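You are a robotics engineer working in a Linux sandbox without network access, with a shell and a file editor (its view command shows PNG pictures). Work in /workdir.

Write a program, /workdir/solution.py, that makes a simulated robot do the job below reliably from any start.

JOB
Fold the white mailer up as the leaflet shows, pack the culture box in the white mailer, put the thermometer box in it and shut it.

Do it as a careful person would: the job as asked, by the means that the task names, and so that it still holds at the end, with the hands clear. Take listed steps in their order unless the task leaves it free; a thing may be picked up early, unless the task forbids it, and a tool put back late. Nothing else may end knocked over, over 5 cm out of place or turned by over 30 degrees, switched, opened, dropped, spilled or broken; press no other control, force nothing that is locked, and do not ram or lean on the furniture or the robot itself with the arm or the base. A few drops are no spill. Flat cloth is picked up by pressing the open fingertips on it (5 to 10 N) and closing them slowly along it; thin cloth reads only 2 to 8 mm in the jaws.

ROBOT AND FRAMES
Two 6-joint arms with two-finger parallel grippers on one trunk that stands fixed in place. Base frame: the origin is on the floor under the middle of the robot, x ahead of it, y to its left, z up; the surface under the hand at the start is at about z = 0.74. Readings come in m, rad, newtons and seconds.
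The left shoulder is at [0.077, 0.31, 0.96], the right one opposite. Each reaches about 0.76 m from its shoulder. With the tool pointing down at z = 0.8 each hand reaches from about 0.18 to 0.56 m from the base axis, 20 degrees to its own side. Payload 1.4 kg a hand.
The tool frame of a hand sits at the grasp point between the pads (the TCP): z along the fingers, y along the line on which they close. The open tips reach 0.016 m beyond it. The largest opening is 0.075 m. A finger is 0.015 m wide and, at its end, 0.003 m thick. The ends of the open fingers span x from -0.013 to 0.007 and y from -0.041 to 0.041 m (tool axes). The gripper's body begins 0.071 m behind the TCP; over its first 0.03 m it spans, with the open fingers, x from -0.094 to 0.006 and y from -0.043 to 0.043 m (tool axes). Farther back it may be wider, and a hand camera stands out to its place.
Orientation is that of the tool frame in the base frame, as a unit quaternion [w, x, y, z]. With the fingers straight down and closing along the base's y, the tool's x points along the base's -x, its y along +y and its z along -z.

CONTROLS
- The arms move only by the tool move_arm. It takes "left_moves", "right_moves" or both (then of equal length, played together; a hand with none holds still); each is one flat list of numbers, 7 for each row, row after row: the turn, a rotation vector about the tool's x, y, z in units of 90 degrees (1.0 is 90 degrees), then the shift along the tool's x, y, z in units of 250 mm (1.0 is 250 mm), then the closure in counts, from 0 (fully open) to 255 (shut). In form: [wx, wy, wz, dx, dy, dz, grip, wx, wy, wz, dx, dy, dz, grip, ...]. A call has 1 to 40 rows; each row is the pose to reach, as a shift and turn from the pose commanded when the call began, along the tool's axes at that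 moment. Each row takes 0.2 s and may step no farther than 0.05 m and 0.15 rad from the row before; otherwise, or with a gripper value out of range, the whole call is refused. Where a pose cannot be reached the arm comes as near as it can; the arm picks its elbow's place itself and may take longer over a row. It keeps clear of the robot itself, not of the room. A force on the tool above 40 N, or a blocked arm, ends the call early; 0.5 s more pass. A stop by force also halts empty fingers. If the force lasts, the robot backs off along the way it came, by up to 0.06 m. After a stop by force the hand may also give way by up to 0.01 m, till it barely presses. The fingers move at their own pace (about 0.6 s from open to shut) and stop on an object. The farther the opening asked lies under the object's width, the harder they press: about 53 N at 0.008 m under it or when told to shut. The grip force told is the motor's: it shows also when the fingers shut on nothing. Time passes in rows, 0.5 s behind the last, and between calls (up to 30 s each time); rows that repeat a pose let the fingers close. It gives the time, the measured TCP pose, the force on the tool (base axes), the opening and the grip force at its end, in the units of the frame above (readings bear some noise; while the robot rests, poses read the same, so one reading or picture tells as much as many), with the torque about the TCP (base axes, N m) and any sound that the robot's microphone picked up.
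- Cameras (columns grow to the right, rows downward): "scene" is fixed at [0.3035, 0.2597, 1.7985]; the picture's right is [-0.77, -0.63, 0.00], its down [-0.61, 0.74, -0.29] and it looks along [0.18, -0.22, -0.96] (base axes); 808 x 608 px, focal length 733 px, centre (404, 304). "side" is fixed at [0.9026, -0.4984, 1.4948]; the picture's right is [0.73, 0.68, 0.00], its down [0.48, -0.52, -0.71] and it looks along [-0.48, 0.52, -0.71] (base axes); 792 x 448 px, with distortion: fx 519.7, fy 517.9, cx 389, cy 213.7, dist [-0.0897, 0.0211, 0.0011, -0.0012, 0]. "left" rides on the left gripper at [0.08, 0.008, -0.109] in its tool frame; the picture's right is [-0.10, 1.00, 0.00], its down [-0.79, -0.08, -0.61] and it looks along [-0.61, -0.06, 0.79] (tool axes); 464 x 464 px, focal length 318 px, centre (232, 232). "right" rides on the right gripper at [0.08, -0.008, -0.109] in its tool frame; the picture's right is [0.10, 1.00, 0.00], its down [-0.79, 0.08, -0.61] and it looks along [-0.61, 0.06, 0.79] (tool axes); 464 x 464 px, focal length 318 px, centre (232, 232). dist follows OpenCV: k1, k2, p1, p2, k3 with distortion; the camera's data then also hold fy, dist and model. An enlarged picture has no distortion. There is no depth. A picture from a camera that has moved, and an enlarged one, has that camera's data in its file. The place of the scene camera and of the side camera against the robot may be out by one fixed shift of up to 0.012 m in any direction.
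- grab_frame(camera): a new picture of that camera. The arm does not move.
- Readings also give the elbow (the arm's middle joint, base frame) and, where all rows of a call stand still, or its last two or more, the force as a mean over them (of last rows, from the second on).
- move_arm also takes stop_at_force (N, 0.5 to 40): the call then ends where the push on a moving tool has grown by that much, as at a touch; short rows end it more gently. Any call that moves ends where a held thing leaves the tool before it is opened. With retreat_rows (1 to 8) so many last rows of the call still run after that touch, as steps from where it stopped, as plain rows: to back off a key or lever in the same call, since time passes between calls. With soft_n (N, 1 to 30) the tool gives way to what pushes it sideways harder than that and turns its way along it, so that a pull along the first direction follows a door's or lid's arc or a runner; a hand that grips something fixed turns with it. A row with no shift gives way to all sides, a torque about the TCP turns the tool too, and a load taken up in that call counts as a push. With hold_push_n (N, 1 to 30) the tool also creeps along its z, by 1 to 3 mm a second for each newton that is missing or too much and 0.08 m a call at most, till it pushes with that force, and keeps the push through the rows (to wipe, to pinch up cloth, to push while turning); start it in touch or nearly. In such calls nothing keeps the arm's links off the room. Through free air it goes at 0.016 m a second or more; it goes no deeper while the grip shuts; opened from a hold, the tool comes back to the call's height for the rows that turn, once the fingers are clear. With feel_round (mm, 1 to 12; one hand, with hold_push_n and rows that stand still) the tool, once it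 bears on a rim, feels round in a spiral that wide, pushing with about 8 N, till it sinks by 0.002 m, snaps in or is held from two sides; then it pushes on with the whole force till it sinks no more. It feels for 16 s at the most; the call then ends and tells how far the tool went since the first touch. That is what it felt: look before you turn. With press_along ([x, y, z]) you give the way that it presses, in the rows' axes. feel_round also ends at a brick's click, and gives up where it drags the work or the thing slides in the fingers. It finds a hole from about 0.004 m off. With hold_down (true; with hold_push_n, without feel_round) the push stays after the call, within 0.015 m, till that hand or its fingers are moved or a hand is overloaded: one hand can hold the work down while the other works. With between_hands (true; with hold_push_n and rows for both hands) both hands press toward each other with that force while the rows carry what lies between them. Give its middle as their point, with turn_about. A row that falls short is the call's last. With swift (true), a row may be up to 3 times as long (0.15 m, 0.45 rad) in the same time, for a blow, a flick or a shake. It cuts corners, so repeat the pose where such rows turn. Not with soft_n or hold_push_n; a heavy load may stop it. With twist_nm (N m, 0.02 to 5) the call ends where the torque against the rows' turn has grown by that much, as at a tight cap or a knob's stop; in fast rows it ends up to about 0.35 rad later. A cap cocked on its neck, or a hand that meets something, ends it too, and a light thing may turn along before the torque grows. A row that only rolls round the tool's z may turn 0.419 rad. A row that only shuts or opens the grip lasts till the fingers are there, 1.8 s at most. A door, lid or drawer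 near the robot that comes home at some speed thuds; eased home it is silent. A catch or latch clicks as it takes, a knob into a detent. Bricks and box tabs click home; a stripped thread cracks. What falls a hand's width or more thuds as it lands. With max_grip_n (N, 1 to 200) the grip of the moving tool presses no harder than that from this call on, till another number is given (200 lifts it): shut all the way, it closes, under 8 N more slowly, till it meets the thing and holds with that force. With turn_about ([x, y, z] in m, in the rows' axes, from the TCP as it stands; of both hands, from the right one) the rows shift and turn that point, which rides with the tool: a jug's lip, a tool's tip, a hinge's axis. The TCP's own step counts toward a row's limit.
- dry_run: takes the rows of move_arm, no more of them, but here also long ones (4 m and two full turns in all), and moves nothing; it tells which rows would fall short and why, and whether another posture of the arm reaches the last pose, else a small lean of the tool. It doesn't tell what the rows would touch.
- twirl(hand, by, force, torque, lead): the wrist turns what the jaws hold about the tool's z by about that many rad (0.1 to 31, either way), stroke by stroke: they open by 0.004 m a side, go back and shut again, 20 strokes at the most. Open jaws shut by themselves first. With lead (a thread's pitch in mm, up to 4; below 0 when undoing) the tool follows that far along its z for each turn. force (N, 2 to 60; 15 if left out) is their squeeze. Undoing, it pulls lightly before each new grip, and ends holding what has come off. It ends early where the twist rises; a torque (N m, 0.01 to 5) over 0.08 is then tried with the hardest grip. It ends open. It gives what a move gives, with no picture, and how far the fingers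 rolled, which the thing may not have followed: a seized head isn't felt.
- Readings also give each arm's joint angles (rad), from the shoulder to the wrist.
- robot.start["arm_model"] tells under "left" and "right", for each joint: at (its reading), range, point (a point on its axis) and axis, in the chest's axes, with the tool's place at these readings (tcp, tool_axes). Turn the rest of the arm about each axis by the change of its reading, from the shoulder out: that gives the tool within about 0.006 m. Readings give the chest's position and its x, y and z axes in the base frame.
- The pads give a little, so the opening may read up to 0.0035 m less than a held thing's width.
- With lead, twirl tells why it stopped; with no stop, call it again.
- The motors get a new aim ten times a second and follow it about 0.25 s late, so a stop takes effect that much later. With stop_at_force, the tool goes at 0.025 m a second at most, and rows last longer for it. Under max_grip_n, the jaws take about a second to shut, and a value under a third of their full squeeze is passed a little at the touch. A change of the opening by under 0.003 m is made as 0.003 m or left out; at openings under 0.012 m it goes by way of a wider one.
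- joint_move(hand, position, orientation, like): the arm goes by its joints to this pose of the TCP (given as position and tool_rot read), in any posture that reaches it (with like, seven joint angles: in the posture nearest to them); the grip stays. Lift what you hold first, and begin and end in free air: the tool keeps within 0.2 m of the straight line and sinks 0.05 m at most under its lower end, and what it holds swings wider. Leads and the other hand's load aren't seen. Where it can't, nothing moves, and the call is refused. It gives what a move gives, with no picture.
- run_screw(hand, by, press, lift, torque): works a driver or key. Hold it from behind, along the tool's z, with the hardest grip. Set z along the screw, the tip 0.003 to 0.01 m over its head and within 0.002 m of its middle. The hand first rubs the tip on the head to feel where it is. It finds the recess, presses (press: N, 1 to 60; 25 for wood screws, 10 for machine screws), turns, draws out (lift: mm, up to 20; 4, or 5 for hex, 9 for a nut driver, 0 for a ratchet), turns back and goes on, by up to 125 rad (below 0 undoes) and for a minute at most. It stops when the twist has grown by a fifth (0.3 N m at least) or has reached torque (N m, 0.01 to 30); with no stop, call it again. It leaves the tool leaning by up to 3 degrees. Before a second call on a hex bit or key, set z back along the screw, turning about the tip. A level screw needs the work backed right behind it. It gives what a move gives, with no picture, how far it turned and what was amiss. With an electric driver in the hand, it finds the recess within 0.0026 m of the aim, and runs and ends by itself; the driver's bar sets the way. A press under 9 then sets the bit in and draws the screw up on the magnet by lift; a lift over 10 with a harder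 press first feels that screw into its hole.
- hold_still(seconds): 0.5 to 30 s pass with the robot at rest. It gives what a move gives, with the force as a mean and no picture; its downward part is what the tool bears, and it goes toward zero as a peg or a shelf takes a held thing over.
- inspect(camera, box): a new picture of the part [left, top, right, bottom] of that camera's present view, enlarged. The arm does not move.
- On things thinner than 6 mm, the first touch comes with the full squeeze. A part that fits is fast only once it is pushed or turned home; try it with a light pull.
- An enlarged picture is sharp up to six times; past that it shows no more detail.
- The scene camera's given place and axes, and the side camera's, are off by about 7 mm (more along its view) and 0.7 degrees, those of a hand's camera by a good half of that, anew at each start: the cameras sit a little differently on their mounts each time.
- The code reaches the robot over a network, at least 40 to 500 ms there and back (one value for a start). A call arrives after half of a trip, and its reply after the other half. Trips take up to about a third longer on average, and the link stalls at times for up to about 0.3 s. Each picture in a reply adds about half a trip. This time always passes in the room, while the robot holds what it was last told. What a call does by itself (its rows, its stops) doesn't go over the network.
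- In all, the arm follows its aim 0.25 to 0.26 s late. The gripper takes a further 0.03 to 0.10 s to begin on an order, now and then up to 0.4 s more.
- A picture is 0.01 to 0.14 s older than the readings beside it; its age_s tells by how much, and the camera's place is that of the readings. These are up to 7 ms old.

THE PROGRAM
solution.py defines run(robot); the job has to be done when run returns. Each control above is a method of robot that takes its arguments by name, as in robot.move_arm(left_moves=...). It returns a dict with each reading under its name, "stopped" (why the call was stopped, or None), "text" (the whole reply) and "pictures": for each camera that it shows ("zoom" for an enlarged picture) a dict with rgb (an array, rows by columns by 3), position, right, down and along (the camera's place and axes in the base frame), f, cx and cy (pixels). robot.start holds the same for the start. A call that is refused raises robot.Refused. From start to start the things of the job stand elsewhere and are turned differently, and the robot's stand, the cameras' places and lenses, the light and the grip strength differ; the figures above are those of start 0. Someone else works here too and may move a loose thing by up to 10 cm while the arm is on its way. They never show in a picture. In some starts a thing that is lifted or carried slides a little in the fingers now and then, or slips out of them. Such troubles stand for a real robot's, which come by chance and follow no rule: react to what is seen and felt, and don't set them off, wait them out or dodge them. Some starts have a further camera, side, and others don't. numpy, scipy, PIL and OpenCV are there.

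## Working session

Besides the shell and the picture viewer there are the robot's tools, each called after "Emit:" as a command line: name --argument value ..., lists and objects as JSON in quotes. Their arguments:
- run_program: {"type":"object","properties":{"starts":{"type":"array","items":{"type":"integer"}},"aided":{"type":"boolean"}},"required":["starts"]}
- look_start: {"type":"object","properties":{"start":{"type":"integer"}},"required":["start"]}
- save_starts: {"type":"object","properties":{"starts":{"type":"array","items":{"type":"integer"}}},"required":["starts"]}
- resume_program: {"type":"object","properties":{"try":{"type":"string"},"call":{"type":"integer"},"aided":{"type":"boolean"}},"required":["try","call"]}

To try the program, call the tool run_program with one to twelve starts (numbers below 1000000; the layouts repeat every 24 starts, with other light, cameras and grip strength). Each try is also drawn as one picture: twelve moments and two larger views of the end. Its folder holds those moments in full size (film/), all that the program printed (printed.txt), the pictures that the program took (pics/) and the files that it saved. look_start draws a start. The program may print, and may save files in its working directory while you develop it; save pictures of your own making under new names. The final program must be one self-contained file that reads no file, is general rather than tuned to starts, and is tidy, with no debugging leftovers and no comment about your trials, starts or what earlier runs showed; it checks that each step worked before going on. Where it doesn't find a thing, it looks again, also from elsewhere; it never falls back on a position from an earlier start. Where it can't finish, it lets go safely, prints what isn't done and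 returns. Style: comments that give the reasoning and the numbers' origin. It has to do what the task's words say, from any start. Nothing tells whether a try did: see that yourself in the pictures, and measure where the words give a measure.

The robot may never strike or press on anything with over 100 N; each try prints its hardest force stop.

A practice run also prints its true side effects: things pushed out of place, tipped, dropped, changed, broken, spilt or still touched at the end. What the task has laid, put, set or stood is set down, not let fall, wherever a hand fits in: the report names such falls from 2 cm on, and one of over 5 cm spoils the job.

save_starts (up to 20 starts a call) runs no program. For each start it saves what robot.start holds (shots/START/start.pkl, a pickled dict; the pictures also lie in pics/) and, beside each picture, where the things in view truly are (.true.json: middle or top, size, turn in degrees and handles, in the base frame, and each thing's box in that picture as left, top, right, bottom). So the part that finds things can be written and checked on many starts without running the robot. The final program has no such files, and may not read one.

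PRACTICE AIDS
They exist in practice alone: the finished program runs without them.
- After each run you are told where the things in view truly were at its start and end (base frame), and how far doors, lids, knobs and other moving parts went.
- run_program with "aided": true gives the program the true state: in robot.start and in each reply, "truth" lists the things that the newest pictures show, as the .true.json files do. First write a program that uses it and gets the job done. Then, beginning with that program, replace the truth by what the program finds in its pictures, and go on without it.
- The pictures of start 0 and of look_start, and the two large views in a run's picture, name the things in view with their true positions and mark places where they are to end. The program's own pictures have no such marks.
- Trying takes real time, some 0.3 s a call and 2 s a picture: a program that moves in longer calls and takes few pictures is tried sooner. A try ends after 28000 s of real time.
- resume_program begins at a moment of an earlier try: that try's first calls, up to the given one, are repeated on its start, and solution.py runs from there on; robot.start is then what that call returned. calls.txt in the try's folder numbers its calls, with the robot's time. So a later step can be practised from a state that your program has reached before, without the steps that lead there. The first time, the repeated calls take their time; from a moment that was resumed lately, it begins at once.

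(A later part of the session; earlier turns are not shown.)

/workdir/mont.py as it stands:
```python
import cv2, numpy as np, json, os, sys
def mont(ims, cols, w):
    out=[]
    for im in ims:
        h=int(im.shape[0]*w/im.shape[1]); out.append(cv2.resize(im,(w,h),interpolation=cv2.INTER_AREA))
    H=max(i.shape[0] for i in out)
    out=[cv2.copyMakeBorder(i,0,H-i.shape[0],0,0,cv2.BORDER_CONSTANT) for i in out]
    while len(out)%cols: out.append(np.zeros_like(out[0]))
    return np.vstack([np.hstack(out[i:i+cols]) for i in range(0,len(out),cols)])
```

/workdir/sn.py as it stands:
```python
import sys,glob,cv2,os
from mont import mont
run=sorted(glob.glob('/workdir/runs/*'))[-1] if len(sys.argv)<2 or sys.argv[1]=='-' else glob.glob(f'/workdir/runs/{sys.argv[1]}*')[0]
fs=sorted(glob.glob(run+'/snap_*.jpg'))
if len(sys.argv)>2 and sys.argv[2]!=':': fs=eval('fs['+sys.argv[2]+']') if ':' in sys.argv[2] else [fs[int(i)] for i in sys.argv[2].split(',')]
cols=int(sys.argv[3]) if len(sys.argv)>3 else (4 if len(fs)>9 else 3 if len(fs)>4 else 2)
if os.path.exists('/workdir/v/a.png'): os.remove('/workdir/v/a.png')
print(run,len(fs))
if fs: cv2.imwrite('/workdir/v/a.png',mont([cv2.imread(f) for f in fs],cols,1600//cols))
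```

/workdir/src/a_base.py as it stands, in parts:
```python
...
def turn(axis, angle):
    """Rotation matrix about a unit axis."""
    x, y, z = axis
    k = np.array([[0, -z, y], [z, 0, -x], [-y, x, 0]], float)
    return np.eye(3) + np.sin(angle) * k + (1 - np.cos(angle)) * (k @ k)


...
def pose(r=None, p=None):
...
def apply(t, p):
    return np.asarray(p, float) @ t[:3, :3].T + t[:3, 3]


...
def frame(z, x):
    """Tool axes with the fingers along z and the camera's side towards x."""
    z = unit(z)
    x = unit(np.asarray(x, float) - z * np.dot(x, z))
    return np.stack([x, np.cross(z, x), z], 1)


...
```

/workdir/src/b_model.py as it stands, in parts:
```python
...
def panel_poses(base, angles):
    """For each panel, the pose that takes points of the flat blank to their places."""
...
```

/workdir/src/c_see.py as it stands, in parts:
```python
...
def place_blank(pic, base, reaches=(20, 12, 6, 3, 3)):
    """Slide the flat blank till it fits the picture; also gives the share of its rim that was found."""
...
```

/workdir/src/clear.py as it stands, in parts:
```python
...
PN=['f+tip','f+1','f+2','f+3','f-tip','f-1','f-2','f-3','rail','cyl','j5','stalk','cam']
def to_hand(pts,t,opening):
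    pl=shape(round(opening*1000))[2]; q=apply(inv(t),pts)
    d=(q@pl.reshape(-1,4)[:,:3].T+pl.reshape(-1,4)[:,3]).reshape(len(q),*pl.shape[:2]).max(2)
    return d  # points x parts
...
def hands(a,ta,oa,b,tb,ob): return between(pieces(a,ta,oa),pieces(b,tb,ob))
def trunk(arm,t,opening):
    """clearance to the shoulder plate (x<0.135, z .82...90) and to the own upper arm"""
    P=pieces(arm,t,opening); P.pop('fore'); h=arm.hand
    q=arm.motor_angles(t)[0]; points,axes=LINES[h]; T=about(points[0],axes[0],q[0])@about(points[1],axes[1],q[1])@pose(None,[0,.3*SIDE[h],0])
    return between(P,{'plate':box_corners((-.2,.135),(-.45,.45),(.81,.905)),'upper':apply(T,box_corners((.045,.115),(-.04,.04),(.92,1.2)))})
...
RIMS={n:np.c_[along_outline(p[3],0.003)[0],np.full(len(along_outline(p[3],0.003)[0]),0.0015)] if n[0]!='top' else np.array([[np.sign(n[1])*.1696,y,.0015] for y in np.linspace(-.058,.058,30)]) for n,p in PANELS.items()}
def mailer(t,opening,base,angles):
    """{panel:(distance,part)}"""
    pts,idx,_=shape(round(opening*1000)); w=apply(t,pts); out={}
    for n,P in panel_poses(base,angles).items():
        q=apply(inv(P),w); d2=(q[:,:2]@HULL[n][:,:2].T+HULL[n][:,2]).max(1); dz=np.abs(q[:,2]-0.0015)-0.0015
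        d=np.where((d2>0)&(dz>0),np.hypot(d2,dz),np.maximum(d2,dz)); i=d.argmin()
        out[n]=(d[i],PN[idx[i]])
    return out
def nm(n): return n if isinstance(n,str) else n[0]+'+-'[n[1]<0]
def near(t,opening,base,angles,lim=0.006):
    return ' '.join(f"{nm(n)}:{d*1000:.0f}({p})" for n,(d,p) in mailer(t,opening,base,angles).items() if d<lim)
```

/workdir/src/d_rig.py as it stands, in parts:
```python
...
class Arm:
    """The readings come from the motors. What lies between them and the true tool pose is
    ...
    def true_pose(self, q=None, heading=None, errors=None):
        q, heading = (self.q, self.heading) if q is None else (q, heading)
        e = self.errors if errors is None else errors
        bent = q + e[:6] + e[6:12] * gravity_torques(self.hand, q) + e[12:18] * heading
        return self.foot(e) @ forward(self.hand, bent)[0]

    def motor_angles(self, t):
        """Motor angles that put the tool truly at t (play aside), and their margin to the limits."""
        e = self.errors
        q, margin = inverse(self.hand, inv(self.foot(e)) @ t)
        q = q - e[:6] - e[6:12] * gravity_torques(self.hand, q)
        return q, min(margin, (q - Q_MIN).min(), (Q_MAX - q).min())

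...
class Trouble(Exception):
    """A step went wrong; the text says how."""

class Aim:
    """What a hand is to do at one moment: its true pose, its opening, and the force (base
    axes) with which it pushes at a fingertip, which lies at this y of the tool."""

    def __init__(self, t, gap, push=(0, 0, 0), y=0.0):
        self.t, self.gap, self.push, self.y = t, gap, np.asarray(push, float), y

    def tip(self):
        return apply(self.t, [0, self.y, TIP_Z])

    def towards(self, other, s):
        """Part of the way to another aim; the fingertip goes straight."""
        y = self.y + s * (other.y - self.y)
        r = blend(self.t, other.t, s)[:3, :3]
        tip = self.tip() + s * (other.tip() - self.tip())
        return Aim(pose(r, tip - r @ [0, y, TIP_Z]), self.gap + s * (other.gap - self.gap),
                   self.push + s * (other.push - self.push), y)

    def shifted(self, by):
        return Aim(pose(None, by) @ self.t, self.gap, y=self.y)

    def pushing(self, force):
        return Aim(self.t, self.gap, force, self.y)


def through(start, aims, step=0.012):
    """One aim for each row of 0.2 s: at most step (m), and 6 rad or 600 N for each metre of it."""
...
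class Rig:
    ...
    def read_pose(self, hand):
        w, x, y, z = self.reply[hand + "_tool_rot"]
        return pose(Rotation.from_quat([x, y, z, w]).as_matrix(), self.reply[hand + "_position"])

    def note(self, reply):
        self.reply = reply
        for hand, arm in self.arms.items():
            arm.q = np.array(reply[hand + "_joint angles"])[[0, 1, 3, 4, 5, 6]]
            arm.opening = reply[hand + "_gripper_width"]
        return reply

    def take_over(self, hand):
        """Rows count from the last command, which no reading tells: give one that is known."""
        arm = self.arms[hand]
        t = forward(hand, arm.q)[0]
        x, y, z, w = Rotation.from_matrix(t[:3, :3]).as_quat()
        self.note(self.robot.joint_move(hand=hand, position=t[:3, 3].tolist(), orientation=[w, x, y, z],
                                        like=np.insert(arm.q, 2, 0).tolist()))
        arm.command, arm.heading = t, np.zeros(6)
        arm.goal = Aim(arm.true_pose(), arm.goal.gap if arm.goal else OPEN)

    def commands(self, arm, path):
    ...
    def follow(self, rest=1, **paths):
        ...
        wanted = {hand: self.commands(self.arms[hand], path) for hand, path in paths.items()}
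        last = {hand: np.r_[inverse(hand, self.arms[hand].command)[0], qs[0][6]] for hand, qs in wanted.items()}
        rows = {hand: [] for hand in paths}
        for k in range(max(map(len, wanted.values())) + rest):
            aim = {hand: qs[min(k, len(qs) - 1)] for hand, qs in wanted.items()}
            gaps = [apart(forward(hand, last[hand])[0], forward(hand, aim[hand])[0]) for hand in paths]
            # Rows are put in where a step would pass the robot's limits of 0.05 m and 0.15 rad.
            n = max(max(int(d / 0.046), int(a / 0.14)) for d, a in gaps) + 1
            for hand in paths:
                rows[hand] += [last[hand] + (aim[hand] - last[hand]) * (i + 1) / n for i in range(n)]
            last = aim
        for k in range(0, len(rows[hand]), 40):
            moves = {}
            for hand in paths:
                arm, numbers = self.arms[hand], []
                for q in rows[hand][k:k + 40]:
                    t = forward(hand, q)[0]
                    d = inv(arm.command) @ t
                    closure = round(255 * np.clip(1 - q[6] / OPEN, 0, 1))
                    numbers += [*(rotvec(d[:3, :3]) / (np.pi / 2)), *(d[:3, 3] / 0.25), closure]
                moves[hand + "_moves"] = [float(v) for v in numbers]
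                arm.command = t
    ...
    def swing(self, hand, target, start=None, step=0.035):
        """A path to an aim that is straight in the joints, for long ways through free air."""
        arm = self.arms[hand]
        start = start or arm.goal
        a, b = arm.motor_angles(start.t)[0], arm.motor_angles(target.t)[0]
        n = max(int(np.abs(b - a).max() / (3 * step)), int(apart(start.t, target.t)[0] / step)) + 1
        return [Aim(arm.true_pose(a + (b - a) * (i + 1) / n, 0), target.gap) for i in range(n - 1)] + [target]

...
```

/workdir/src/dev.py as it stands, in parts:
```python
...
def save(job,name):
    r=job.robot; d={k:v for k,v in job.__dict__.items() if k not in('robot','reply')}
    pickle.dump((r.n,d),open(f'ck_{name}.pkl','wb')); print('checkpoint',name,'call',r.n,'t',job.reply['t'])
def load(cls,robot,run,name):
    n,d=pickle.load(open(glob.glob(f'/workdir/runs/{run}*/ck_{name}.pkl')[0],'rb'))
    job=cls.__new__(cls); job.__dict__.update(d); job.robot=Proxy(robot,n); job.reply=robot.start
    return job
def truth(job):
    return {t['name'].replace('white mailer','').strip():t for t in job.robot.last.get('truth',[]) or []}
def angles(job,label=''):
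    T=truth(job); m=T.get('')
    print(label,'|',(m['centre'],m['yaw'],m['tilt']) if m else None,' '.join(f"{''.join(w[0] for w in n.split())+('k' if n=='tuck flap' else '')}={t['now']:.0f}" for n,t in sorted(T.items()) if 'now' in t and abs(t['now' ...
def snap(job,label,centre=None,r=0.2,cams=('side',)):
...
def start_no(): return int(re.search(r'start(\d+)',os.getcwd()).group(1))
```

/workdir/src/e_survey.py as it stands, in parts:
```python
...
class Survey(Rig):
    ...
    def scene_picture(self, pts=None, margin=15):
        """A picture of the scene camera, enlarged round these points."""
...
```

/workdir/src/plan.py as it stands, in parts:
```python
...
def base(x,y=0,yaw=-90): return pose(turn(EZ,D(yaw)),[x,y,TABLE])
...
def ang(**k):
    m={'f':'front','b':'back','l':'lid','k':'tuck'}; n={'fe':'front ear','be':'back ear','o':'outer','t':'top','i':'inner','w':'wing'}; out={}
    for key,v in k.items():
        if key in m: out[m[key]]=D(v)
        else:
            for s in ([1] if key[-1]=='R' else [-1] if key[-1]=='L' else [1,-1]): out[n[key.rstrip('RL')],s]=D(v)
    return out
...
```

```bash
cd /workdir; cat > src/f_moves.py <<'E'
from e_survey import *


# ------------------------------------------------------ moves at the mailer
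# Places are given in mm in the mailer's frame and for its right half (x > 0), which
# the right hand serves; with side = -1 they are mirrored for the left hand.
HAND_AT = {1: "right", -1: "left"}
PRESS = (0, 0, -20)


def attitude(side, lean, bearing, roll):
    """Tool axes in the mailer's frame, from degrees. The hand leans towards its own side
    (bearing 0) or the front (90); its camera faces the front (roll 0) or the middle (90)."""
    lean, bearing, roll = np.radians([lean, bearing, roll])
    axis = [np.sin(bearing), side * np.cos(bearing), 0]
    return turn(axis, lean) @ turn(EZ, -side * roll) @ frame(-EZ, -EY)


def of(panel, side):
    """The name of a panel on one side."""
    return panel if panel in PANELS else (panel, side)


class Mover(Survey):
    def at(self, side, point, posture, gap=0, finger=0, push=(0, 0, 0)):
        """An aim with a fingertip at point. finger 0 is the middle between the tips, 1 the
        finger that is nearer the mailer's middle at roll 0, and -1 the other."""
        mirror = np.array([side, 1, 1])
        r = attitude(side, *posture) if np.ndim(posture) == 1 else posture
        y = side * finger * 0.522 * gap / 1000
        tip = mirror * np.asarray(point, float) / 1000
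        return Aim(self.base @ pose(r, tip - r @ [0, y, TIP_Z]), gap / 1000, self.base[:3, :3] @ (mirror * push), y)

    def arc(self, side, panel, crease, keys, finger=0):
        """Aims that keep a fingertip behind a panel while a crease folds.

        Each key is (angle, place in the flat blank, posture, opening, push on the panel).
        """
        keys = np.array([np.hstack(key) for key in keys], float)
        mirror, aims = np.array([side, 1, 1]), []
        for a, b in zip(keys, keys[1:]):
            n = int(abs(b[0] - a[0]) / 8) + 1
            for k in (a + (b - a) * i / n for i in range(bool(aims), n + 1)):
                angles = {**self.angles, of(crease, side): np.radians(k[0])}
                t = panel_poses(np.eye(4), angles)[of(panel, side)]
                aims.append(self.at(side, 1000 * mirror * apply(t, mirror * k[1:4] / 1000), k[4:7], k[7], finger,
                                    k[8] * mirror * t[:3, 2]))
                aims[-1].angles = angles
        return aims

    def ready(self, side):
        """Where a hand waits: beside the mailer, clear of all its flaps."""
        return self.at(side, (260, -50, 150), (15, 30, -40))

    def travel(self, side, *aims):
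        """Through free air by way of these aims."""
        hand, path = HAND_AT[side], []
        for aim in aims:
            path += self.swing(hand, aim, path[-1] if path else None)
        self.follow(0, **{hand: path})

    def backed(self, aim, by):
        """An aim drawn back along its fingers."""
        return aim.shifted(-by / 1000 * aim.t[:3, 2])

    def hold(self, side, point, posture, height=70, gap=0):
        """Press a flat panel to the table."""
        aim = self.at(side, point, posture, gap)
        self.travel(side, self.backed(aim, height))
        self.go(HAND_AT[side], self.backed(aim, 12), step=0.02, rest=0)
        self.go(HAND_AT[side], aim, aim.pushing(PRESS), step=0.007)

    def leave(self, side, height=70):
        """Draw a hand back along its fingers and take it aside."""
        hand = HAND_AT[side]
        aim = self.arms[hand].goal.pushing((0, 0, 0))
        self.go(hand, aim, self.backed(aim, height), step=0.02, rest=0)
        self.travel(side, self.ready(side))

    def crack(self, side, point, outward, roll, to=40):
        """Break a crease of the flat blank with one hand.

        Nothing fits under flat board. So one fingertip presses at point, just inside the
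        crease, and the other closes on the flap's edge. The hand then rolls about the first
        tip, and the second pad lifts the edge by friction.
        """
        hand = HAND_AT[side]
        outward = np.array([side * outward[0], outward[1], 0])
        upright = attitude(side, 8 * abs(outward[1]), 0, roll)
        finger = -side * np.sign(upright[:, 1] @ outward)

        def pinch(degrees, gap, push=PRESS):
            return self.at(side, (*point, 3), turn(np.cross(outward, EZ), np.radians(degrees)) @ upright, gap, finger, push)

        # Rolled by -3.5 degrees, the outer tip is down on the table, 3 mm under the inner one.
        start = pinch(-3.5, 75, (0, 0, 0))
        self.travel(side, start.shifted(0.07 * EZ))
        self.go(hand, start.shifted(0.01 * EZ), step=0.02, rest=2)
        self.go(hand, start, pinch(-3.5, 75), step=0.005)
        gap = 75
        while self.reply[hand + "_grip_force"] < 5 and gap > 52:
            gap -= 3.5
            self.go(hand, pinch(-3.5, gap))
        # The edge comes nearer to the inner tip as it rises.
        self.go(hand, pinch(10, gap), pinch(18, gap - 3.2), pinch(28, gap - 3.2), pinch(to, gap - 6.4), step=0.008)
        self.go(hand, pinch(to, 75), pinch(to, 75, (0, 0, 0)), pinch(to / 2, 75, (0, 0, 0)).shifted(0.04 * EZ),
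                start.shifted(0.08 * EZ), step=0.016, rest=0)
E
cat > src/g_fold.py <<'E'
from f_moves import *


class Folder(Mover):
    def expect(self, crease, side, degrees):
        self.angles[of(crease, side)] = np.radians(degrees)

    def raise_front(self):
        self.crack(1, (70, -51), (0, -1), -90, 45)
        self.expect("front", 1, 20)
        self.look("front cracked")
        self.hold(-1, (-65 * -1, 38, 3), (30, 0, 0))
        rest = np.degrees(self.angles["front"])
        keys = [(rest, (70, -132, -16), (22, 65, -90), 75, 0), (rest, (70, -115, -14), (22, 65, -90), 75, 1),
                (40, (70, -110, -10), (22, 65, -90), 75, 2.5), (70, (70, -106, -2), (22, 65, -90), 75, 3.5),
                (100, (70, -106, 0), (18, 50, -90), 75, 4), (130, (70, -108, -1), (18, 50, -90), 75, 4.5),
                (160, (70, -108, -1), (18, 50, -90), 75, 5)]
        aims = self.arc(1, "front", "front", keys, 1)
        self.travel(1, aims[0].shifted(0.05 * EZ))
        self.go("right", *aims, rest=3)
        self.look("front over")
        keys = [keys[-1], (130, (70, -108, -1), (18, 50, -90), 75, 1), (90, (70, -108, -4), (18, 50, -90), 75, 0),
                (75, (70, -150, -8), (18, 50, -90), 75, 0)]
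        self.go("right", *self.arc(1, "front", "front", keys, 1), step=0.02, rest=0)
        self.expect("front", 1, 86)
        self.leave(1, 20)
        self.leave(-1)
        self.look("front up")

    def raise_back(self):
        self.crack(1, (116, 52), (0, 1), 70, 35)
        self.expect("back", 1, 15)
        self.look("back cracked")
E
cat > src/x.py <<'E'
"""experiment helpers (M frame in mm)"""
from g_fold import *
import dev, clear
D=np.radians
NAME={'front':'front wall','back':'back wall','lid':'lid','tuck':'tuck flap'}
for s_,w_ in ((1,'right'),(-1,'left')):
    NAME.update({('outer',s_):w_+' outer wall',('top',s_):w_+' wall top',('inner',s_):w_+' inner wall',('front ear',s_):w_+' front ear',('back ear',s_):w_+' back ear',('wing',s_):w_+' lid wing'})
class Dev:
    cams=('side',); fake=False
    def where(j,h,y=None): a=j.arms[h]; return apply(inv(j.base)@a.true_pose(),[0,a.goal.y if y is None else y,TIP_Z])*1000
    def rep(j,h,label,y=None): print(label,h[0],j.where(h,y),'miss',j.where(h,y)-apply(inv(j.base),j.arms[h].goal.tip())*1000,'F',j.base[:3,:3].T@np.array(j.reply[h+'_force']),'w',round(j.reply[h+'_gripper_width']*1000,1),j.reply[h+'_grip_force'])
    def snap(j,label,cams=('side',),**k): dev.snap(j,label,cams=cams,**k)
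    def refind(j):
        pic=j.scene_picture(apply(j.base,RIM),40); j.base,s=place_blank(pic,j.base,(40,30,20,12,6,3,3)); print('base',j.base[:2,3]*1000,np.degrees(np.arctan2(j.base[1,0],j.base[0,0])).round(1),round(s,2))
    def true_angles(j):
        T=dev.truth(j); return {k:D(T[n]['now']) for k,n in NAME.items() if n in T and 'now' in T[n]}
    def look(j,label=''):
        if j.fake: print('--',label); return
        j.snap(label,j.cams); j.angles.update(j.true_angles())
        for h in HANDS:
            if np.linalg.norm(j.arms[h].goal.push)>0: j.rep(h,'    ')
    def ang(j,*names):
        T=dev.truth(j); m=T.get('')
        return ' '.join(f"{''.join(w[0] for w in n.split())}={T[n]['now'] if n in T else '?'}" for n in names)+(f" @{m['centre'][0]},{m['centre'][1]},{m['yaw']:.0f}" if m else '')
    def follow(j,rest=1,**paths):
        n=max(len(p) for p in paths.values()); worst=(9,); near={}; reach=(9,)
        for k in list(range(0,n,1 if j.fake else 3))+[n-1]:
            a={h:(paths[h][min(k,len(paths[h])-1)] if h in paths else j.arms[h].goal) for h in HANDS}
            worst=min(worst,clear.hands(j.arms['left'],a['left'].t,a['left'].gap,j.arms['right'],a['right'].t,a['right'].gap)+(k,))
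            for h in paths:
                worst=min(worst,clear.trunk(j.arms[h],a[h].t,a[h].gap)+(k,)); reach=min(reach,(j.arms[h].motor_angles(a[h].t)[1],h,k))
            if j.fake:
                A=next((x.angles for x in a.values() if hasattr(x,'angles')),j.angles)
                for h in HANDS:
                    if h in paths or A is not j.angles:
                        for name,(d,part) in clear.mailer(a[h].t,a[h].gap,j.base,A,True).items():
                            key=h[0]+':'+clear.nm(name)
                            if d<near.get(key,(.005,))[0]: near[key]=(d,part,k)
        who=j.robot.n+1 if not j.fake else __import__('sys')._getframe(2).f_code.co_name+str(__import__('sys')._getframe(2).f_lineno)
        if worst[0]<0.005: print('!! clearance',round(worst[0]*1000),worst[1:],'of',n,'call',who)
        if reach[0]<0.05: print('!! reach',round(reach[0],2),reach[1:],'of',n,'call',who)
        if not j.fake: return super().follow(rest,**paths)
        if near: print('   ',who,n,' '.join(f'{k}={v[0]*1000:.0f}({v[1]}@{v[2]})' for k,v in near.items()))
        j.rows+=n+rest+3
        for h,p in paths.items():
            arm=j.arms[h]; arm.goal=p[-1].towards(p[-1],0); arm.q=arm.motor_angles(arm.goal.t)[0]; arm.opening=arm.goal.gap
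            j.reply[h+'_grip_force']=10 if .001<arm.goal.gap<.066 else 0
    def go(j,hand,*aims,step=0.012,rest=1):
        path=[]; last=j.arms[hand].goal
        for b in aims:
            seg=through(last,[b],step); last=b
            if hasattr(b,'angles'):
                for i,x in enumerate(seg):
                    A=path[-1].angles if i==0 and path and hasattr(path[-1],'angles') else (A if i else b.angles)
                    x.angles={k:A.get(k,0)+(v-A.get(k,0))*(i+1)/len(seg) for k,v in b.angles.items()}
            path+=seg
        j.follow(rest,**{hand:path})
class X(Dev,Folder): pass
def load(robot,run,name,cls=X):
    j=dev.load(cls,robot,run,name); j.start_no=dev.start_no(); return j
def offline(run,name,cls=X):
    import pickle,glob
    n,d=pickle.load(open(glob.glob(f'/workdir/runs/{run}*/ck_{name}.pkl')[0],'rb')); j=cls.__new__(cls); j.__dict__.update(d); return j
def fake(x=.39,y=0,yaw=-90,**A):
    from plan import ang
    j=offline('022','survey'); j.fake=True; j.rows=0; j.reply={h+'_grip_force':0 for h in HANDS}; j.base=pose(turn(EZ,D(yaw)),[x,y,TABLE]); j.angles=ang(**A)
    for s,h in HAND_AT.items():
        a=j.arms[h]; a.errors=Arm.MEAN.copy(); a.errors[18:]=0; a.goal=j.ready(s); a.q=a.motor_angles(a.goal.t)[0]
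    return j
E
python3 - <<'E'
s=open('/workdir/src/clear.py').read()
s=s.replace('def mailer(t,opening,base,angles):','def mailer(t,opening,base,angles,notips=False):')
s=s.replace("np.maximum(d2,dz)); i=d.argmin()\n        out[n]=(d[i],PN[idx[i]])\n","""np.maximum(d2,dz))
        flat=P[2,2]>.999 and P[2,3]<TABLE+.001
        if notips and flat: continue
        i=d.argmin(); out[n]=(d[i],PN[idx[i]])
        if notips and d[i]<.01:
            d=to_hand(apply(P,RIMS[n]),t,opening); i,k=np.unravel_index(d.argmin(),d.shape); out[n]=min(out[n],(d[i,k],PN[k]))
    if notips:
        d=w[:,2]-TABLE+np.where(pts[:,2]>-.005,.01,0); i=d.argmin(); out['table']=(d[i],PN[idx[i]])
""")
open('/workdir/src/clear.py','w').write(s)
E
cat > /tmp/p2.py <<'E'
import sys; sys.path.insert(0,'/workdir/src')
from x import *
for x in (.335,.40):
    print('=====',x); j=fake(x); j.raise_front(); j.raise_back()
E
python3 /tmp/p2.py
```

```text
===== 0.335
-- front cracked
!! clearance 4 ('rail', 'plate', 2) of 3 call raise_front19
!! clearance 1 ('grip', 'plate', 4) of 26 call raise_front20
    raise_front20 26 r:front=-0(f+tip@17)
-- front over
    raise_front24 15 r:front=-0(f+tip@0)
-- front up
-- back cracked
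===== 0.4
!! reach -0.14 ('right', 18) of 19 call crack105
!! reach -0.11 ('right', 0) of 14 call crack106
-- front cracked
    raise_front20 26 r:front=-0(f+tip@17)
-- front over
    raise_front24 15 r:front=-0(f+tip@0)
-- front up
-- back cracked
```

```bash
cd /workdir; sed -i 's/def crack(self, side, point, outward, roll, to=40):/def crack(self, side, point, outward, lean, roll, to=40):/; s/attitude(side, 8 \* abs(outward\[1\]), 0, roll)/attitude(side, lean, 90 * abs(outward[0]), roll)/' src/f_moves.py
cat > src/g_fold.py <<'E'
from f_moves import *


class Folder(Mover):
    def expect(self, crease, side, degrees):
        self.angles[of(crease, side)] = np.radians(degrees)

    def raise_front(self):
        self.crack(1, (70, -51), (0, -1), 18, -90, 42)
        self.expect("front", 1, 20)
        self.look("front cracked")
        self.hold(-1, (65, 38, 3), (30, 0, 0))
        rest = np.degrees(self.angles["front"])
        low, high = (20, 55, -90), (18, 50, -90)
        keys = [(rest, (70, -130, -15), low, 75, 0), (rest, (70, -115, -13), low, 75, 1),
                (40, (70, -110, -10), low, 75, 2.5), (70, (70, -106, -2), low, 75, 3.5),
                (100, (70, -106, 0), high, 75, 4), (130, (70, -108, -1), high, 75, 4.5),
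                (160, (70, -108, -1), high, 75, 5)]
        aims = self.arc(1, "front", "front", keys, 1)
        self.travel(1, aims[0].shifted(0.05 * EZ))
        self.go("right", *aims, rest=3)
        self.look("front over")
        keys = [keys[-1], (130, (70, -108, -1), high, 75, 1), (90, (70, -108, -4), high, 75, 0),
                (75, (70, -150, -8), high, 75, 0)]
        self.go("right", *self.arc(1, "front", "front", keys, 1), step=0.02, rest=0)
        self.expect("front", 1, 86)
        self.leave(1, 20)
        self.leave(-1)
        self.look("front up")

    def raise_back(self):
        self.crack(1, (117, 52), (0, 1), 0, 75, 35)
        self.expect("back", 1, 15)
        self.look("back cracked")
        self.hold(-1, (60, -8, 3), (20, 0, -90))
        rest = np.degrees(self.angles["back"])
        keys = [(rest, (170, 192, -22), (60, 15, 0), 0, 0), (rest + 2, (115, 190, -24), (70, 15, 0), 0, 0.5),
                (35, (88, 185, -14), (80, 15, 30), 0, 1.2), (55, (82, 170, -9), (80, 0, 35), 0, 1.6),
                (75, (80, 160, -6), (72, -15, 60), 0, 2), (90, (76, 156, -5), (70, -15, 60), 0, 2.2)]
        aims = self.arc(1, "back", "back", keys)
        self.travel(1, aims[0].shifted(0.06 * EZ))
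        self.go("right", *aims, rest=3)
        self.look("back 90")
        slack = (40, (86, 182, -14), (80, 10, 30), 0, 0)
        self.go("right", *self.arc(1, "back", "back", keys[:2:-1] + [slack]), step=0.02)
        self.expect("back", 1, 45)
        self.look("back slack")
        self.go("left", self.arms["left"].goal.pushing((0, 0, 0)), self.at(-1, (85, -8, 60), (20, 0, -90)), step=0.02, rest=0)
        self.hold(-1, (160, -15, 3), (30, 20, 60), 50)
        keys = [slack] + keys[3:] + [(115, (72, 150, -5), (50, -30, 60), 0, 2.6), (135, (72, 148, -5), (40, -30, 60), 0, 3),
                                     (156, (72, 145, -5), (40, -30, 60), 0, 3.5)]
        self.go("right", *self.arc(1, "back", "back", keys), rest=3)
        self.look("back over")
        keys = [keys[-1], keys[-3], (90, (76, 156, -8), (65, -20, 60), 0, 0), (70, (80, 160, -10), (72, -15, 60), 0, 0)]
        self.go("right", *self.arc(1, "back", "back", keys), step=0.02, rest=0)
        self.expect("back", 1, 82)
        self.leave(1, 110)
        self.leave(-1)
        self.look("back up")
E
python3 /tmp/p2.py
```

```text
===== 0.335
-- front cracked
    raise_front21 26 r:front=-0(f+tip@17)
-- front over
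    raise_front25 15 r:front=-0(f+tip@0)
-- front up
-- back cracked
!! clearance 3 ('j5', 'cam', 2) of 3 call hold70
!! clearance 3 ('j5', 'cam', 0) of 7 call hold71
    raise_back42 41 r:table=-2(rail@9) r:wing+=-7(f+1@14) r:lid=-1(f-tip@32)
-- back 90
    raise_back45 13 r:lid=-1(f-tip@4) r:wing+=-7(f+2@10) r:table=4(rail@12)
-- back slack
    raise_back52 37 r:lid=-1(f-tip@14) r:wing+=-7(f+2@3) r:table=4(rail@0)
-- back over
    raise_back55 14 r:lid=1(f-tip@0) r:wing+=-1(f-2@13)
!! reach -0.41 ('right', 6) of 7 call leave77
!! reach -0.35 ('right', 0) of 16 call leave78
-- back up
===== 0.4
-- front cracked
    raise_front21 26 r:front=-0(f+tip@17)
-- front over
    raise_front25 15 r:front=-0(f+tip@0)
-- front up
-- back cracked
!! clearance 3 ('j5', 'cam', 1) of 7 call hold71
!! reach -0.08 ('right', 36) of 41 call raise_back42
    raise_back42 41 r:table=-2(rail@9) r:wing+=-7(f+1@14) r:lid=-1(f-tip@32)
-- back 90
!! reach -0.08 ('right', 2) of 13 call raise_back45
    raise_back45 13 r:lid=-1(f-tip@4) r:wing+=-7(f+2@10) r:table=4(rail@12)
-- back slack
!! reach -0.08 ('right', 18) of 37 call raise_back52
    raise_back52 37 r:lid=-1(f-tip@14) r:wing+=-7(f+2@3) r:table=4(rail@0)
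-- back over
!! reach -0.2 ('right', 13) of 14 call raise_back55
    raise_back55 14 r:lid=1(f-tip@0) r:wing+=-1(f-2@13)
!! reach -0.59 ('right', 6) of 7 call leave77
!! reach -0.51 ('right', 0) of 17 call leave78
-- back up
```

```bash
cd /workdir; python3 - <<'E'
s=open('src/g_fold.py').read()
a=s.index('    def raise_back')
s=s[:a]+'''    def raise_back(self):
        self.crack(1, (117, 52), (0, 1), 0, 75, 35)
        self.expect("back", 1, 15)
        self.travel(1, self.ready(1))
        self.look("back cracked")
        self.hold(-1, (60, -8, 3), (20, 0, -90))
        rest = np.degrees(self.angles["back"])
        keys = [(rest, (170, 192, -21), (58, 15, 0), 0, 0), (rest + 4, (118, 190, -22), (68, 15, 0), 0, 0.5),
                (35, (90, 185, -14), (76, 15, 15), 0, 1.2), (55, (82, 170, -9), (78, 3, 35), 0, 1.6),
                (75, (80, 160, -6), (72, -7, 55), 0, 2), (90, (76, 156, -5), (68, -12, 60), 0, 2.2)]
        aims = self.arc(1, "back", "back", keys)
        self.travel(1, aims[0].shifted(0.06 * EZ))
        self.go("right", *aims, rest=3)
        self.look("back 90")
        slack = (38, (88, 183, -14), (76, 13, 18), 0, 0)
        self.go("right", *self.arc(1, "back", "back", keys[:2:-1] + [slack]), step=0.02)
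        self.expect("back", 1, 45)
        self.look("back slack")
        self.go("left", self.arms["left"].goal.pushing((0, 0, 0)), self.at(-1, (85, -8, 60), (20, 0, -90)), step=0.02, rest=0)
        self.hold(-1, (160, -15, 3), (30, 20, 60), 50)
        keys = [slack] + keys[3:] + [(115, (72, 150, -5), (50, -30, 60), 0, 2.6), (135, (72, 148, -5), (40, -30, 60), 0, 3),
                                     (156, (72, 145, -5), (40, -30, 60), 0, 3.5)]
        self.go("right", *self.arc(1, "back", "back", keys), rest=3)
        self.look("back over")
        keys = [keys[-1], keys[-3], (95, (76, 150, -6), (62, -15, 60), 0, 0), (86, (110, 150, -10), (60, -3, 50), 0, 0),
                (82, (180, 150, -14), (50, 15, 30), 0, 0)]
        self.go("right", *self.arc(1, "back", "back", keys), step=0.02, rest=0)
        self.expect("back", 1, 82)
        self.leave(1, 30)
        self.leave(-1)
        self.look("back up")
'''
open('src/g_fold.py','w').write(s)
E
python3 /tmp/p2.py | grep -v '^--'
cat > solution.py <<'E'
import sys; sys.path.insert(0,'/workdir/src')
from x import *
def run(robot):
    j=load(robot,'022','survey')
    j.raise_front(); dev.save(j,'front')
    j.raise_back(); dev.save(j,'back')
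E
```

```text
===== 0.335
    raise_front21 26 r:front=-0(f+tip@17)
    raise_front25 15 r:front=-0(f+tip@0)
    raise_back43 38 r:wing+=-9(f+2@23) r:lid=-1(f-tip@32)
    raise_back46 15 r:lid=-1(f-tip@3) r:wing+=-8(f+2@9)
    raise_back53 37 r:lid=-1(f-tip@17) r:wing+=-9(f+2@8)
    raise_back57 19 r:lid=1(f-tip@9) r:wing+=-1(f-1@11)
===== 0.4
    raise_front21 26 r:front=-0(f+tip@17)
    raise_front25 15 r:front=-0(f+tip@0)
    raise_back43 38 r:wing+=-9(f+2@23) r:lid=-1(f-tip@32)
    raise_back46 15 r:lid=-1(f-tip@3) r:wing+=-8(f+2@9)
    raise_back53 37 r:lid=-1(f-tip@17) r:wing+=-9(f+2@8)
    raise_back57 19 r:lid=1(f-tip@9) r:wing+=-1(f-1@11)
```

Emit:
resume_program --try "runs/022_start12" --call 45 --aided true

```text
start 12: the program crashed; ended at 116 s after 7 calls; force stops 0; side effects: kit box is still touched; picture: runs/025_start12/film.png
truly, at the start (base frame, m): white mailer middle [0.395, 0.006, 0.741], turned -90.0 degrees; culture box middle [0.415, 0.313, 0.749], turned 2.0 degrees; white mailer inside top [0.399, 0.006, 0.743], turned -90.0 degrees; thermometer box middle [0.505, -0.293, 0.749], turned -89.0 degrees; white mailer right front ear middle [0.304, -0.122, 0.741], turned to -0.0 degrees (shut 90.0, open 0.0); white mailer left inner wall middle [0.395, 0.21, 0.741], turned to 0.0 degrees (shut 90.0, open 0.0); white mailer left wall top middle [0.395, 0.175, 0.741], turned to 0.0 degrees (shut 90.0, open 0.0); white mailer left outer wall middle [0.395, 0.141, 0.741], turned to 0.0 degrees (shut 90.0, open 0.0); white mailer right outer wall middle [0.396, -0.129, 0.741], turned to 0.0 degrees (shut 90.0, open 0.0); white mailer left front ear middle [0.303, 0.133, 0.741], turned to -0.0 degrees (shut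 90.0, open 0.0); white mailer right wall top middle [0.396, -0.164, 0.741], turned to 0.0 degrees (shut 90.0, open 0.0); white mailer front wall middle [0.303, 0.005, 0.741], turned to 0.0 degrees (shut 90.0, open 0.0); white mailer right inner wall middle [0.396, -0.199, 0.741], turned to 0.0 degrees (shut 90.0, open 0.0); white mailer left back ear middle [0.487, 0.133, 0.741], turned to 0.0 degrees (shut 90.0, open 0.0); white mailer right back ear middle [0.487, -0.121, 0.741], turned to 0.0 degrees (shut 90.0, open 0.0); white mailer back wall middle [0.488, 0.006, 0.741], turned to -0.0 degrees (shut 90.0, open 0.0)
truly, at the end (base frame, m): white mailer middle [0.396, 0.006, 0.742], turned -90.0 degrees; culture box middle [0.415, 0.313, 0.749], turned 2.0 degrees; white mailer inside top [0.4, 0.006, 0.743], turned -90.0 degrees; thermometer box middle [0.505, -0.293, 0.749], turned -89.0 degrees; white mailer right front ear middle [0.306, -0.122, 0.752], turned to 0.0 degrees (shut 90.0, open 0.0); white mailer front wall middle [0.305, 0.005, 0.752], turned to 19.5 degrees (shut 90.0, open 0.0); white mailer right outer wall middle [0.396, -0.129, 0.742], turned to 0.0 degrees (shut 90.0, open 0.0); white mailer right wall top middle [0.397, -0.164, 0.742], turned to -0.0 degrees (shut 90.0, open 0.0); white mailer right inner wall middle [0.397, -0.198, 0.742], turned to -0.0 degrees (shut 90.0, open 0.0); white mailer right back ear middle [0.488, -0.121, 0.742], turned to 0.0 degrees (shut 90.0, open 0.0); white mailer back wall middle [0.489, 0.006, 0.742], turned to -0.0 degrees (shut 90.0, open 0.0); white mailer left front ear middle [0.305, 0.133, 0.752], turned to 0.0 degrees (shut 90.0, open 0.0); white mailer left outer wall middle [0.395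, 0.141, 0.742], turned to 0.0 degrees (shut 90.0, open 0.0); white mailer left wall top middle [0.395, 0.176, 0.742], turned to 0.0 degrees (shut 90.0, open 0.0); white mailer right lid wing middle [0.582, -0.109, 0.742], turned to 0.0 degrees (shut 90.0, open 0.0); white mailer left back ear middle [0.487, 0.134, 0.742], turned to 0.0 degrees (shut 90.0, open 0.0)
truly, parts that move: white mailer right front ear turns from 90 (shut) to 0 (open) degrees: -0 at the start, -0 to -0 on the way, 0 at the end; white mailer left inner wall turns from 90 (shut) to 0 (open) degrees: 0 at the start, 0 to 0 on the way, 0 at the end; white mailer left wall top turns from 90 (shut) to 0 (open) degrees: 0 at the start, 0 to 0 on the way, 0 at the end; white mailer left outer wall turns from 90 (shut) to 0 (open) degrees: 0 at the start, 0 to 0 on the way, 0 at the end; white mailer right outer wall turns from 90 (shut) to 0 (open) degrees: 0 at the start, 0 to 0 on the way, 0 at the end; white mailer left front ear turns from 90 (shut) to 0 (open) degrees: -0 at the start, -0 to -0 on the way, 0 at the end; white mailer right wall top turns from 90 (shut) to 0 (open) degrees: 0 at the start, 0 to 0 on the way, -0 at the end; white mailer front wall turns from 90 (shut) to 0 (open) degrees: 0 at the start, 0 to 19.5 on the way, 19.5 at the end
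call 51 STOPPED stopped in row 19 (right hand): the held thing left the tool; the commanded pose is now the measured one
Traceback (most recent call last):
  File "solution.py", line 5, in run
    j.raise_front(); dev.save(j,'front')
    ~~~~~~~~~~~~~^^
  File "/workdir/src/g_fold.py", line 9, in raise_front
    self.crack(1, (70, -51), (0, -1), 18, -90, 42)
    ~~~~~~~~~~^^^^^^^^^^^^^^^^^^^^^^^^^^^^^^^^^^^^
  File "/workdir/src/f_moves.py", line 105, in crack
    self.go(hand, pinch(10, gap), pinch(18, gap - 3.2), pinch(28, gap - 3.2), pinch(to, gap - 6.4), step=0.008)
    ~~~~~~~^^^^^^^^^^^^^^^^^^^^^^^^^^^^^^^^^^^^^^^^^^^^^^^^^^^^^^^^^^^^^^^^^^^^^^^^^^^^^^^^^^^^^^^^^^^^^^^^^^^^
  File "/workdir/src/x.py", line 57, in go
    j.follow(rest,**{hand:path})
    ~~~~~~~~^^^^^^^^^^^^^^^^^^^^
  File "/workdir/src/x.py", line 42, in follow
    if not j.fake: return super().follow(rest,**paths)
                          ~~~~~~~~~~~~~~^^^^^^^^^^^^^^
  File "/workdir/src/d_rig.py", line 205, in follow
    raise Trouble(trouble)
d_rig.Trouble: stopped in row 19 (right hand): the held thing left the tool; the commanded pose is now the measured one
```

```bash
cd /workdir; python3 - <<'E'
s=open('src/f_moves.py').read()
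a=s.index('        def pinch(')
s=s[:a]+'''        def pinch(degrees, gap, squeeze=0, push=(0, 0, -22)):
            rolled = turn(np.cross(outward, EZ), np.radians(degrees)) @ upright
            aim = self.at(side, (*point, 3), rolled, gap, finger, push)
            aim.gap -= squeeze / 1000
            return aim

        # Rolled by -3.5 degrees, the outer tip is down on the table, 3 mm under the inner one.
        start = pinch(-3.5, 75).pushing(0)
        self.travel(side, start.shifted(0.07 * EZ))
        self.go(hand, start.shifted(0.01 * EZ), step=0.02, rest=2)
        self.go(hand, start, pinch(-3.5, 75), step=0.005)
        # The edge takes about 2.5 N to lift and the inner tip slips at 11 N (friction is 0.5).
        self.grip_limit = 9
        self.go(hand, pinch(-3.5, 69, 12), rest=4)
        self.rep(hand, "pinched")
        gap = 1000 * self.arms[hand].opening
        try:
            # The edge comes 3 mm nearer to the inner tip as it rises.
            self.go(hand, pinch(-3.5, gap, 12), pinch(to, gap - 3, 12), step=0.008)
            self.rep(hand, "rolled "+self.ang("front wall","back wall"))
        except Slipped:
            pass
        self.grip_limit = 200
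        self.go(hand, pinch(to, 75), pinch(to, 75).pushing(0), pinch(to / 2, 75).shifted(0.04 * EZ),
                start.shifted(0.08 * EZ), step=0.016, rest=0)
'''
s=s.replace(".pushing((0, 0, 0))",".pushing(0)")
open('src/f_moves.py','w').write(s)
s=open('src/d_rig.py').read()
s=s.replace('''class Aim:''','''class Slipped(Trouble):
    """What the fingers held has left them."""


class Aim:''')
s=s.replace("np.asarray(push, float), y","np.zeros(3) + push, y").replace("push=(0, 0, 0), y=0.0","push=0, y=0.0")
s=s.replace('''                for hand in paths:
                    self.take_over(hand)
                raise Trouble(trouble)''','''                for hand in paths:
                    if "now the measured one" in trouble:
                        self.resume(hand)
                    else:
                        self.take_over(hand)
                raise (Slipped if "held thing" in trouble else Trouble)(trouble)''')
s=s.replace('''        arm.command, arm.heading = t, np.zeros(6)
        arm.goal = Aim(arm.true_pose(), arm.goal.gap if arm.goal else OPEN)
''','''        self.resume(hand, t)

    def resume(self, hand, command=None):
        """Go on from where a hand is."""
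        arm = self.arms[hand]
        arm.command, arm.heading = self.read_pose(hand) if command is None else command, np.zeros(6)
        arm.goal = Aim(arm.true_pose(), arm.goal.gap if arm.goal else OPEN)
''')
open('src/d_rig.py','w').write(s)
s=open('src/x.py').read()
s=s.replace("    def rep(j,h,label,y=None): print(","    def rep(j,h,label,y=None): j.fake or print(").replace("""    def ang(j,*names):
""","""    def ang(j,*names):
        if j.fake: return ''
""")
s=s.replace("arm.opening=arm.goal.gap","arm.opening=max(arm.goal.gap,abs(arm.goal.y)/.522)")
open('src/x.py','w').write(s)
E
python3 /tmp/p2.py | grep -v '^--' | grep '!!'
```

```text
(no output)
```

Emit:
resume_program --try "runs/022_start12" --call 45 --aided true

```text
start 12: the program ran to its end; ended at 227 s after 48 calls; force stops 0; side effects: none; picture: runs/026_start12/film.png
truly, at the start (base frame, m): white mailer middle [0.395, 0.006, 0.741], turned -90.0 degrees; culture box middle [0.415, 0.313, 0.749], turned 2.0 degrees; white mailer inside top [0.399, 0.006, 0.743], turned -90.0 degrees; thermometer box middle [0.505, -0.293, 0.749], turned -89.0 degrees; white mailer right front ear middle [0.304, -0.122, 0.741], turned to -0.0 degrees (shut 90.0, open 0.0); white mailer left inner wall middle [0.395, 0.21, 0.741], turned to 0.0 degrees (shut 90.0, open 0.0); white mailer left wall top middle [0.395, 0.175, 0.741], turned to 0.0 degrees (shut 90.0, open 0.0); white mailer left outer wall middle [0.395, 0.141, 0.741], turned to 0.0 degrees (shut 90.0, open 0.0); white mailer right outer wall middle [0.396, -0.129, 0.741], turned to 0.0 degrees (shut 90.0, open 0.0); white mailer left front ear middle [0.303, 0.133, 0.741], turned to -0.0 degrees (shut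 90.0, open 0.0); white mailer right wall top middle [0.396, -0.164, 0.741], turned to 0.0 degrees (shut 90.0, open 0.0); white mailer front wall middle [0.303, 0.005, 0.741], turned to 0.0 degrees (shut 90.0, open 0.0); white mailer right inner wall middle [0.396, -0.199, 0.741], turned to 0.0 degrees (shut 90.0, open 0.0); white mailer left back ear middle [0.487, 0.133, 0.741], turned to 0.0 degrees (shut 90.0, open 0.0); white mailer right back ear middle [0.487, -0.121, 0.741], turned to 0.0 degrees (shut 90.0, open 0.0); white mailer back wall middle [0.488, 0.006, 0.741], turned to -0.0 degrees (shut 90.0, open 0.0)
truly, at the end (base frame, m): white mailer middle [0.426, -0.007, 0.742], turned -73.0 degrees; culture box middle [0.415, 0.313, 0.749], turned 2.0 degrees; white mailer inside top [0.43, -0.005, 0.743], turned -73.0 degrees; thermometer box middle [0.523, -0.296, 0.749], turned -104.0 degrees; white mailer left inner wall middle [0.365, 0.188, 0.741], turned to 0.2 degrees (shut 90.0, open 0.0); white mailer right front ear middle [0.378, -0.155, 0.752], turned to 0.0 degrees (shut 90.0, open 0.0); white mailer left wall top middle [0.375, 0.156, 0.742], turned to -0.3 degrees (shut 90.0, open 0.0); white mailer left outer wall middle [0.386, 0.122, 0.742], turned to 0.0 degrees (shut 90.0, open 0.0); white mailer right inner wall middle [0.487, -0.202, 0.742], turned to 0.0 degrees (shut 90.0, open 0.0); white mailer right wall top middle [0.477, -0.169, 0.742], turned to 0.0 degrees (shut 90.0, open 0.0); white mailer right outer wall middle [0.466, -0.136, 0.742], turned to 0.0 degrees (shut 90.0, open 0.0); white mailer left front ear middle [0.302, 0.088, 0.752], turned to -0.0 degrees (shut 90.0, open 0.0); white mailer left back ear middle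 [0.476, 0.142, 0.742], turned to 0.0 degrees (shut 90.0, open 0.0); white mailer front wall middle [0.339, -0.034, 0.752], turned to 20.1 degrees (shut 90.0, open 0.0); white mailer left lid wing middle [0.569, 0.159, 0.742], turned to 0.0 degrees (shut 90.0, open 0.0); white mailer right back ear middle [0.551, -0.101, 0.742], turned to 0.1 degrees (shut 90.0, open 0.0)
truly, parts that move: white mailer right front ear turns from 90 (shut) to 0 (open) degrees: -0 at the start, -0 to -0 on the way, 0 at the end; white mailer left inner wall turns from 90 (shut) to 0 (open) degrees: 0 at the start, 0 to 0.3 on the way, 0.2 at the end; white mailer left wall top turns from 90 (shut) to 0 (open) degrees: 0 at the start, -0.3 to 0 on the way, -0.3 at the end; white mailer left outer wall turns from 90 (shut) to 0 (open) degrees: 0 at the start, 0 to 0 on the way, 0 at the end; white mailer right outer wall turns from 90 (shut) to 0 (open) degrees: 0 at the start, 0 to 0 on the way, 0 at the end; white mailer left front ear turns from 90 (shut) to 0 (open) degrees: -0 at the start, -0 to -0 on the way, -0 at the end; white mailer right wall top turns from 90 (shut) to 0 (open) degrees: 0 at the start, 0 to 0 on the way, 0 at the end; white mailer front wall turns from 90 (shut) to 0 (open) degrees: 0 at the start, 0 to 47.3 on the way, 20.1 at the end
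pinched r [ 75.5 -56.6  -0.3] miss [ 5.5 -5.6 -3.3] F [ 1.  -5.3 28.3] w 69.8 5.3
rolled fw=47.3 bw=-0.0 @0.396,0.006,-90 r [ 71.3 -53.6  -0.8] miss [ 1.3 -2.6 -3.8] F [-1.5 -1.4 21.9] w 58.5 19.2
front cracked | ([0.396, 0.006, 0.742], -90.0, 0) fw=18
front over | ([0.43, -0.005, 0.741], -72.0, 0) fw=6
     l [-66.8  49.2  -0.9] miss [-1.8 11.2 -3.9] F [-2.4  1.3 23.3] w 0.0 34.7
     r [102.3 -65.7   3.3] miss [ 32.3 -47.1 -16.5] F [ 3.4 -8.4  3. ] w 74.9 0.0
front up | ([0.43, -0.005, 0.741], -72.0, 0) fw=20
checkpoint front call 64 t 144.2
pinched r [117.2  64.4   0.7] miss [ 0.2 12.4 -2.3] F [ 1.3 -3.2 20.8] w 56.2 0.1
rolled fw=20.1 bw=0.0 @0.427,-0.006,-72 r [120.7  55.4  -4.5] miss [ 3.7  3.4 -7.5] F [-2.1  4.5 12.5] w 40.2 0.0
back cracked | ([0.425, -0.006, 0.742], -73.0, 0) fw=20
back 90 | ([0.426, -0.006, 0.741], -73.0, 0) fw=20
     l [-64.5 -10.1   1.7] miss [-4.5 -2.1 -1.3] F [-1.3 -1.8 26.3] w 0.0 35.2
     r [76.7 60.7 88.9] miss [ 0.7 -7.3 -7.1] F [ 0.7  4.  -1.4] w 0.0 35.8
back slack | ([0.426, -0.006, 0.741], -73.0, 0) fw=20
     l [-64.4  -9.9   1.8] miss [-4.4 -1.9 -1.2] F [-1.1 -2.6 26.5] w 0.0 34.6
     r [ 86.5 165.6  64.7] miss [-1.5 -1.2  0.6] F [0.  1.2 0.8] w 0.0 34.5
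back over | ([0.426, -0.006, 0.742], -73.0, 0) fw=20
     l [-165.4  -16.1    1.4] miss [-5.4 -1.1 -1.6] F [-4.  -3.9 28.5] w 0.0 34.9
     r [ 78.9 -20.6  27.4] miss [  6.9  -8.5 -14. ] F [1.  1.  0.8] w 0.0 34.6
back up | ([0.426, -0.007, 0.742], -73.0, 0) fw=20
checkpoint back call 93 t 226.4
```

```bash
cd /workdir; python3 sn.py - : 3
```

```text
/workdir/runs/026_start12 8
```

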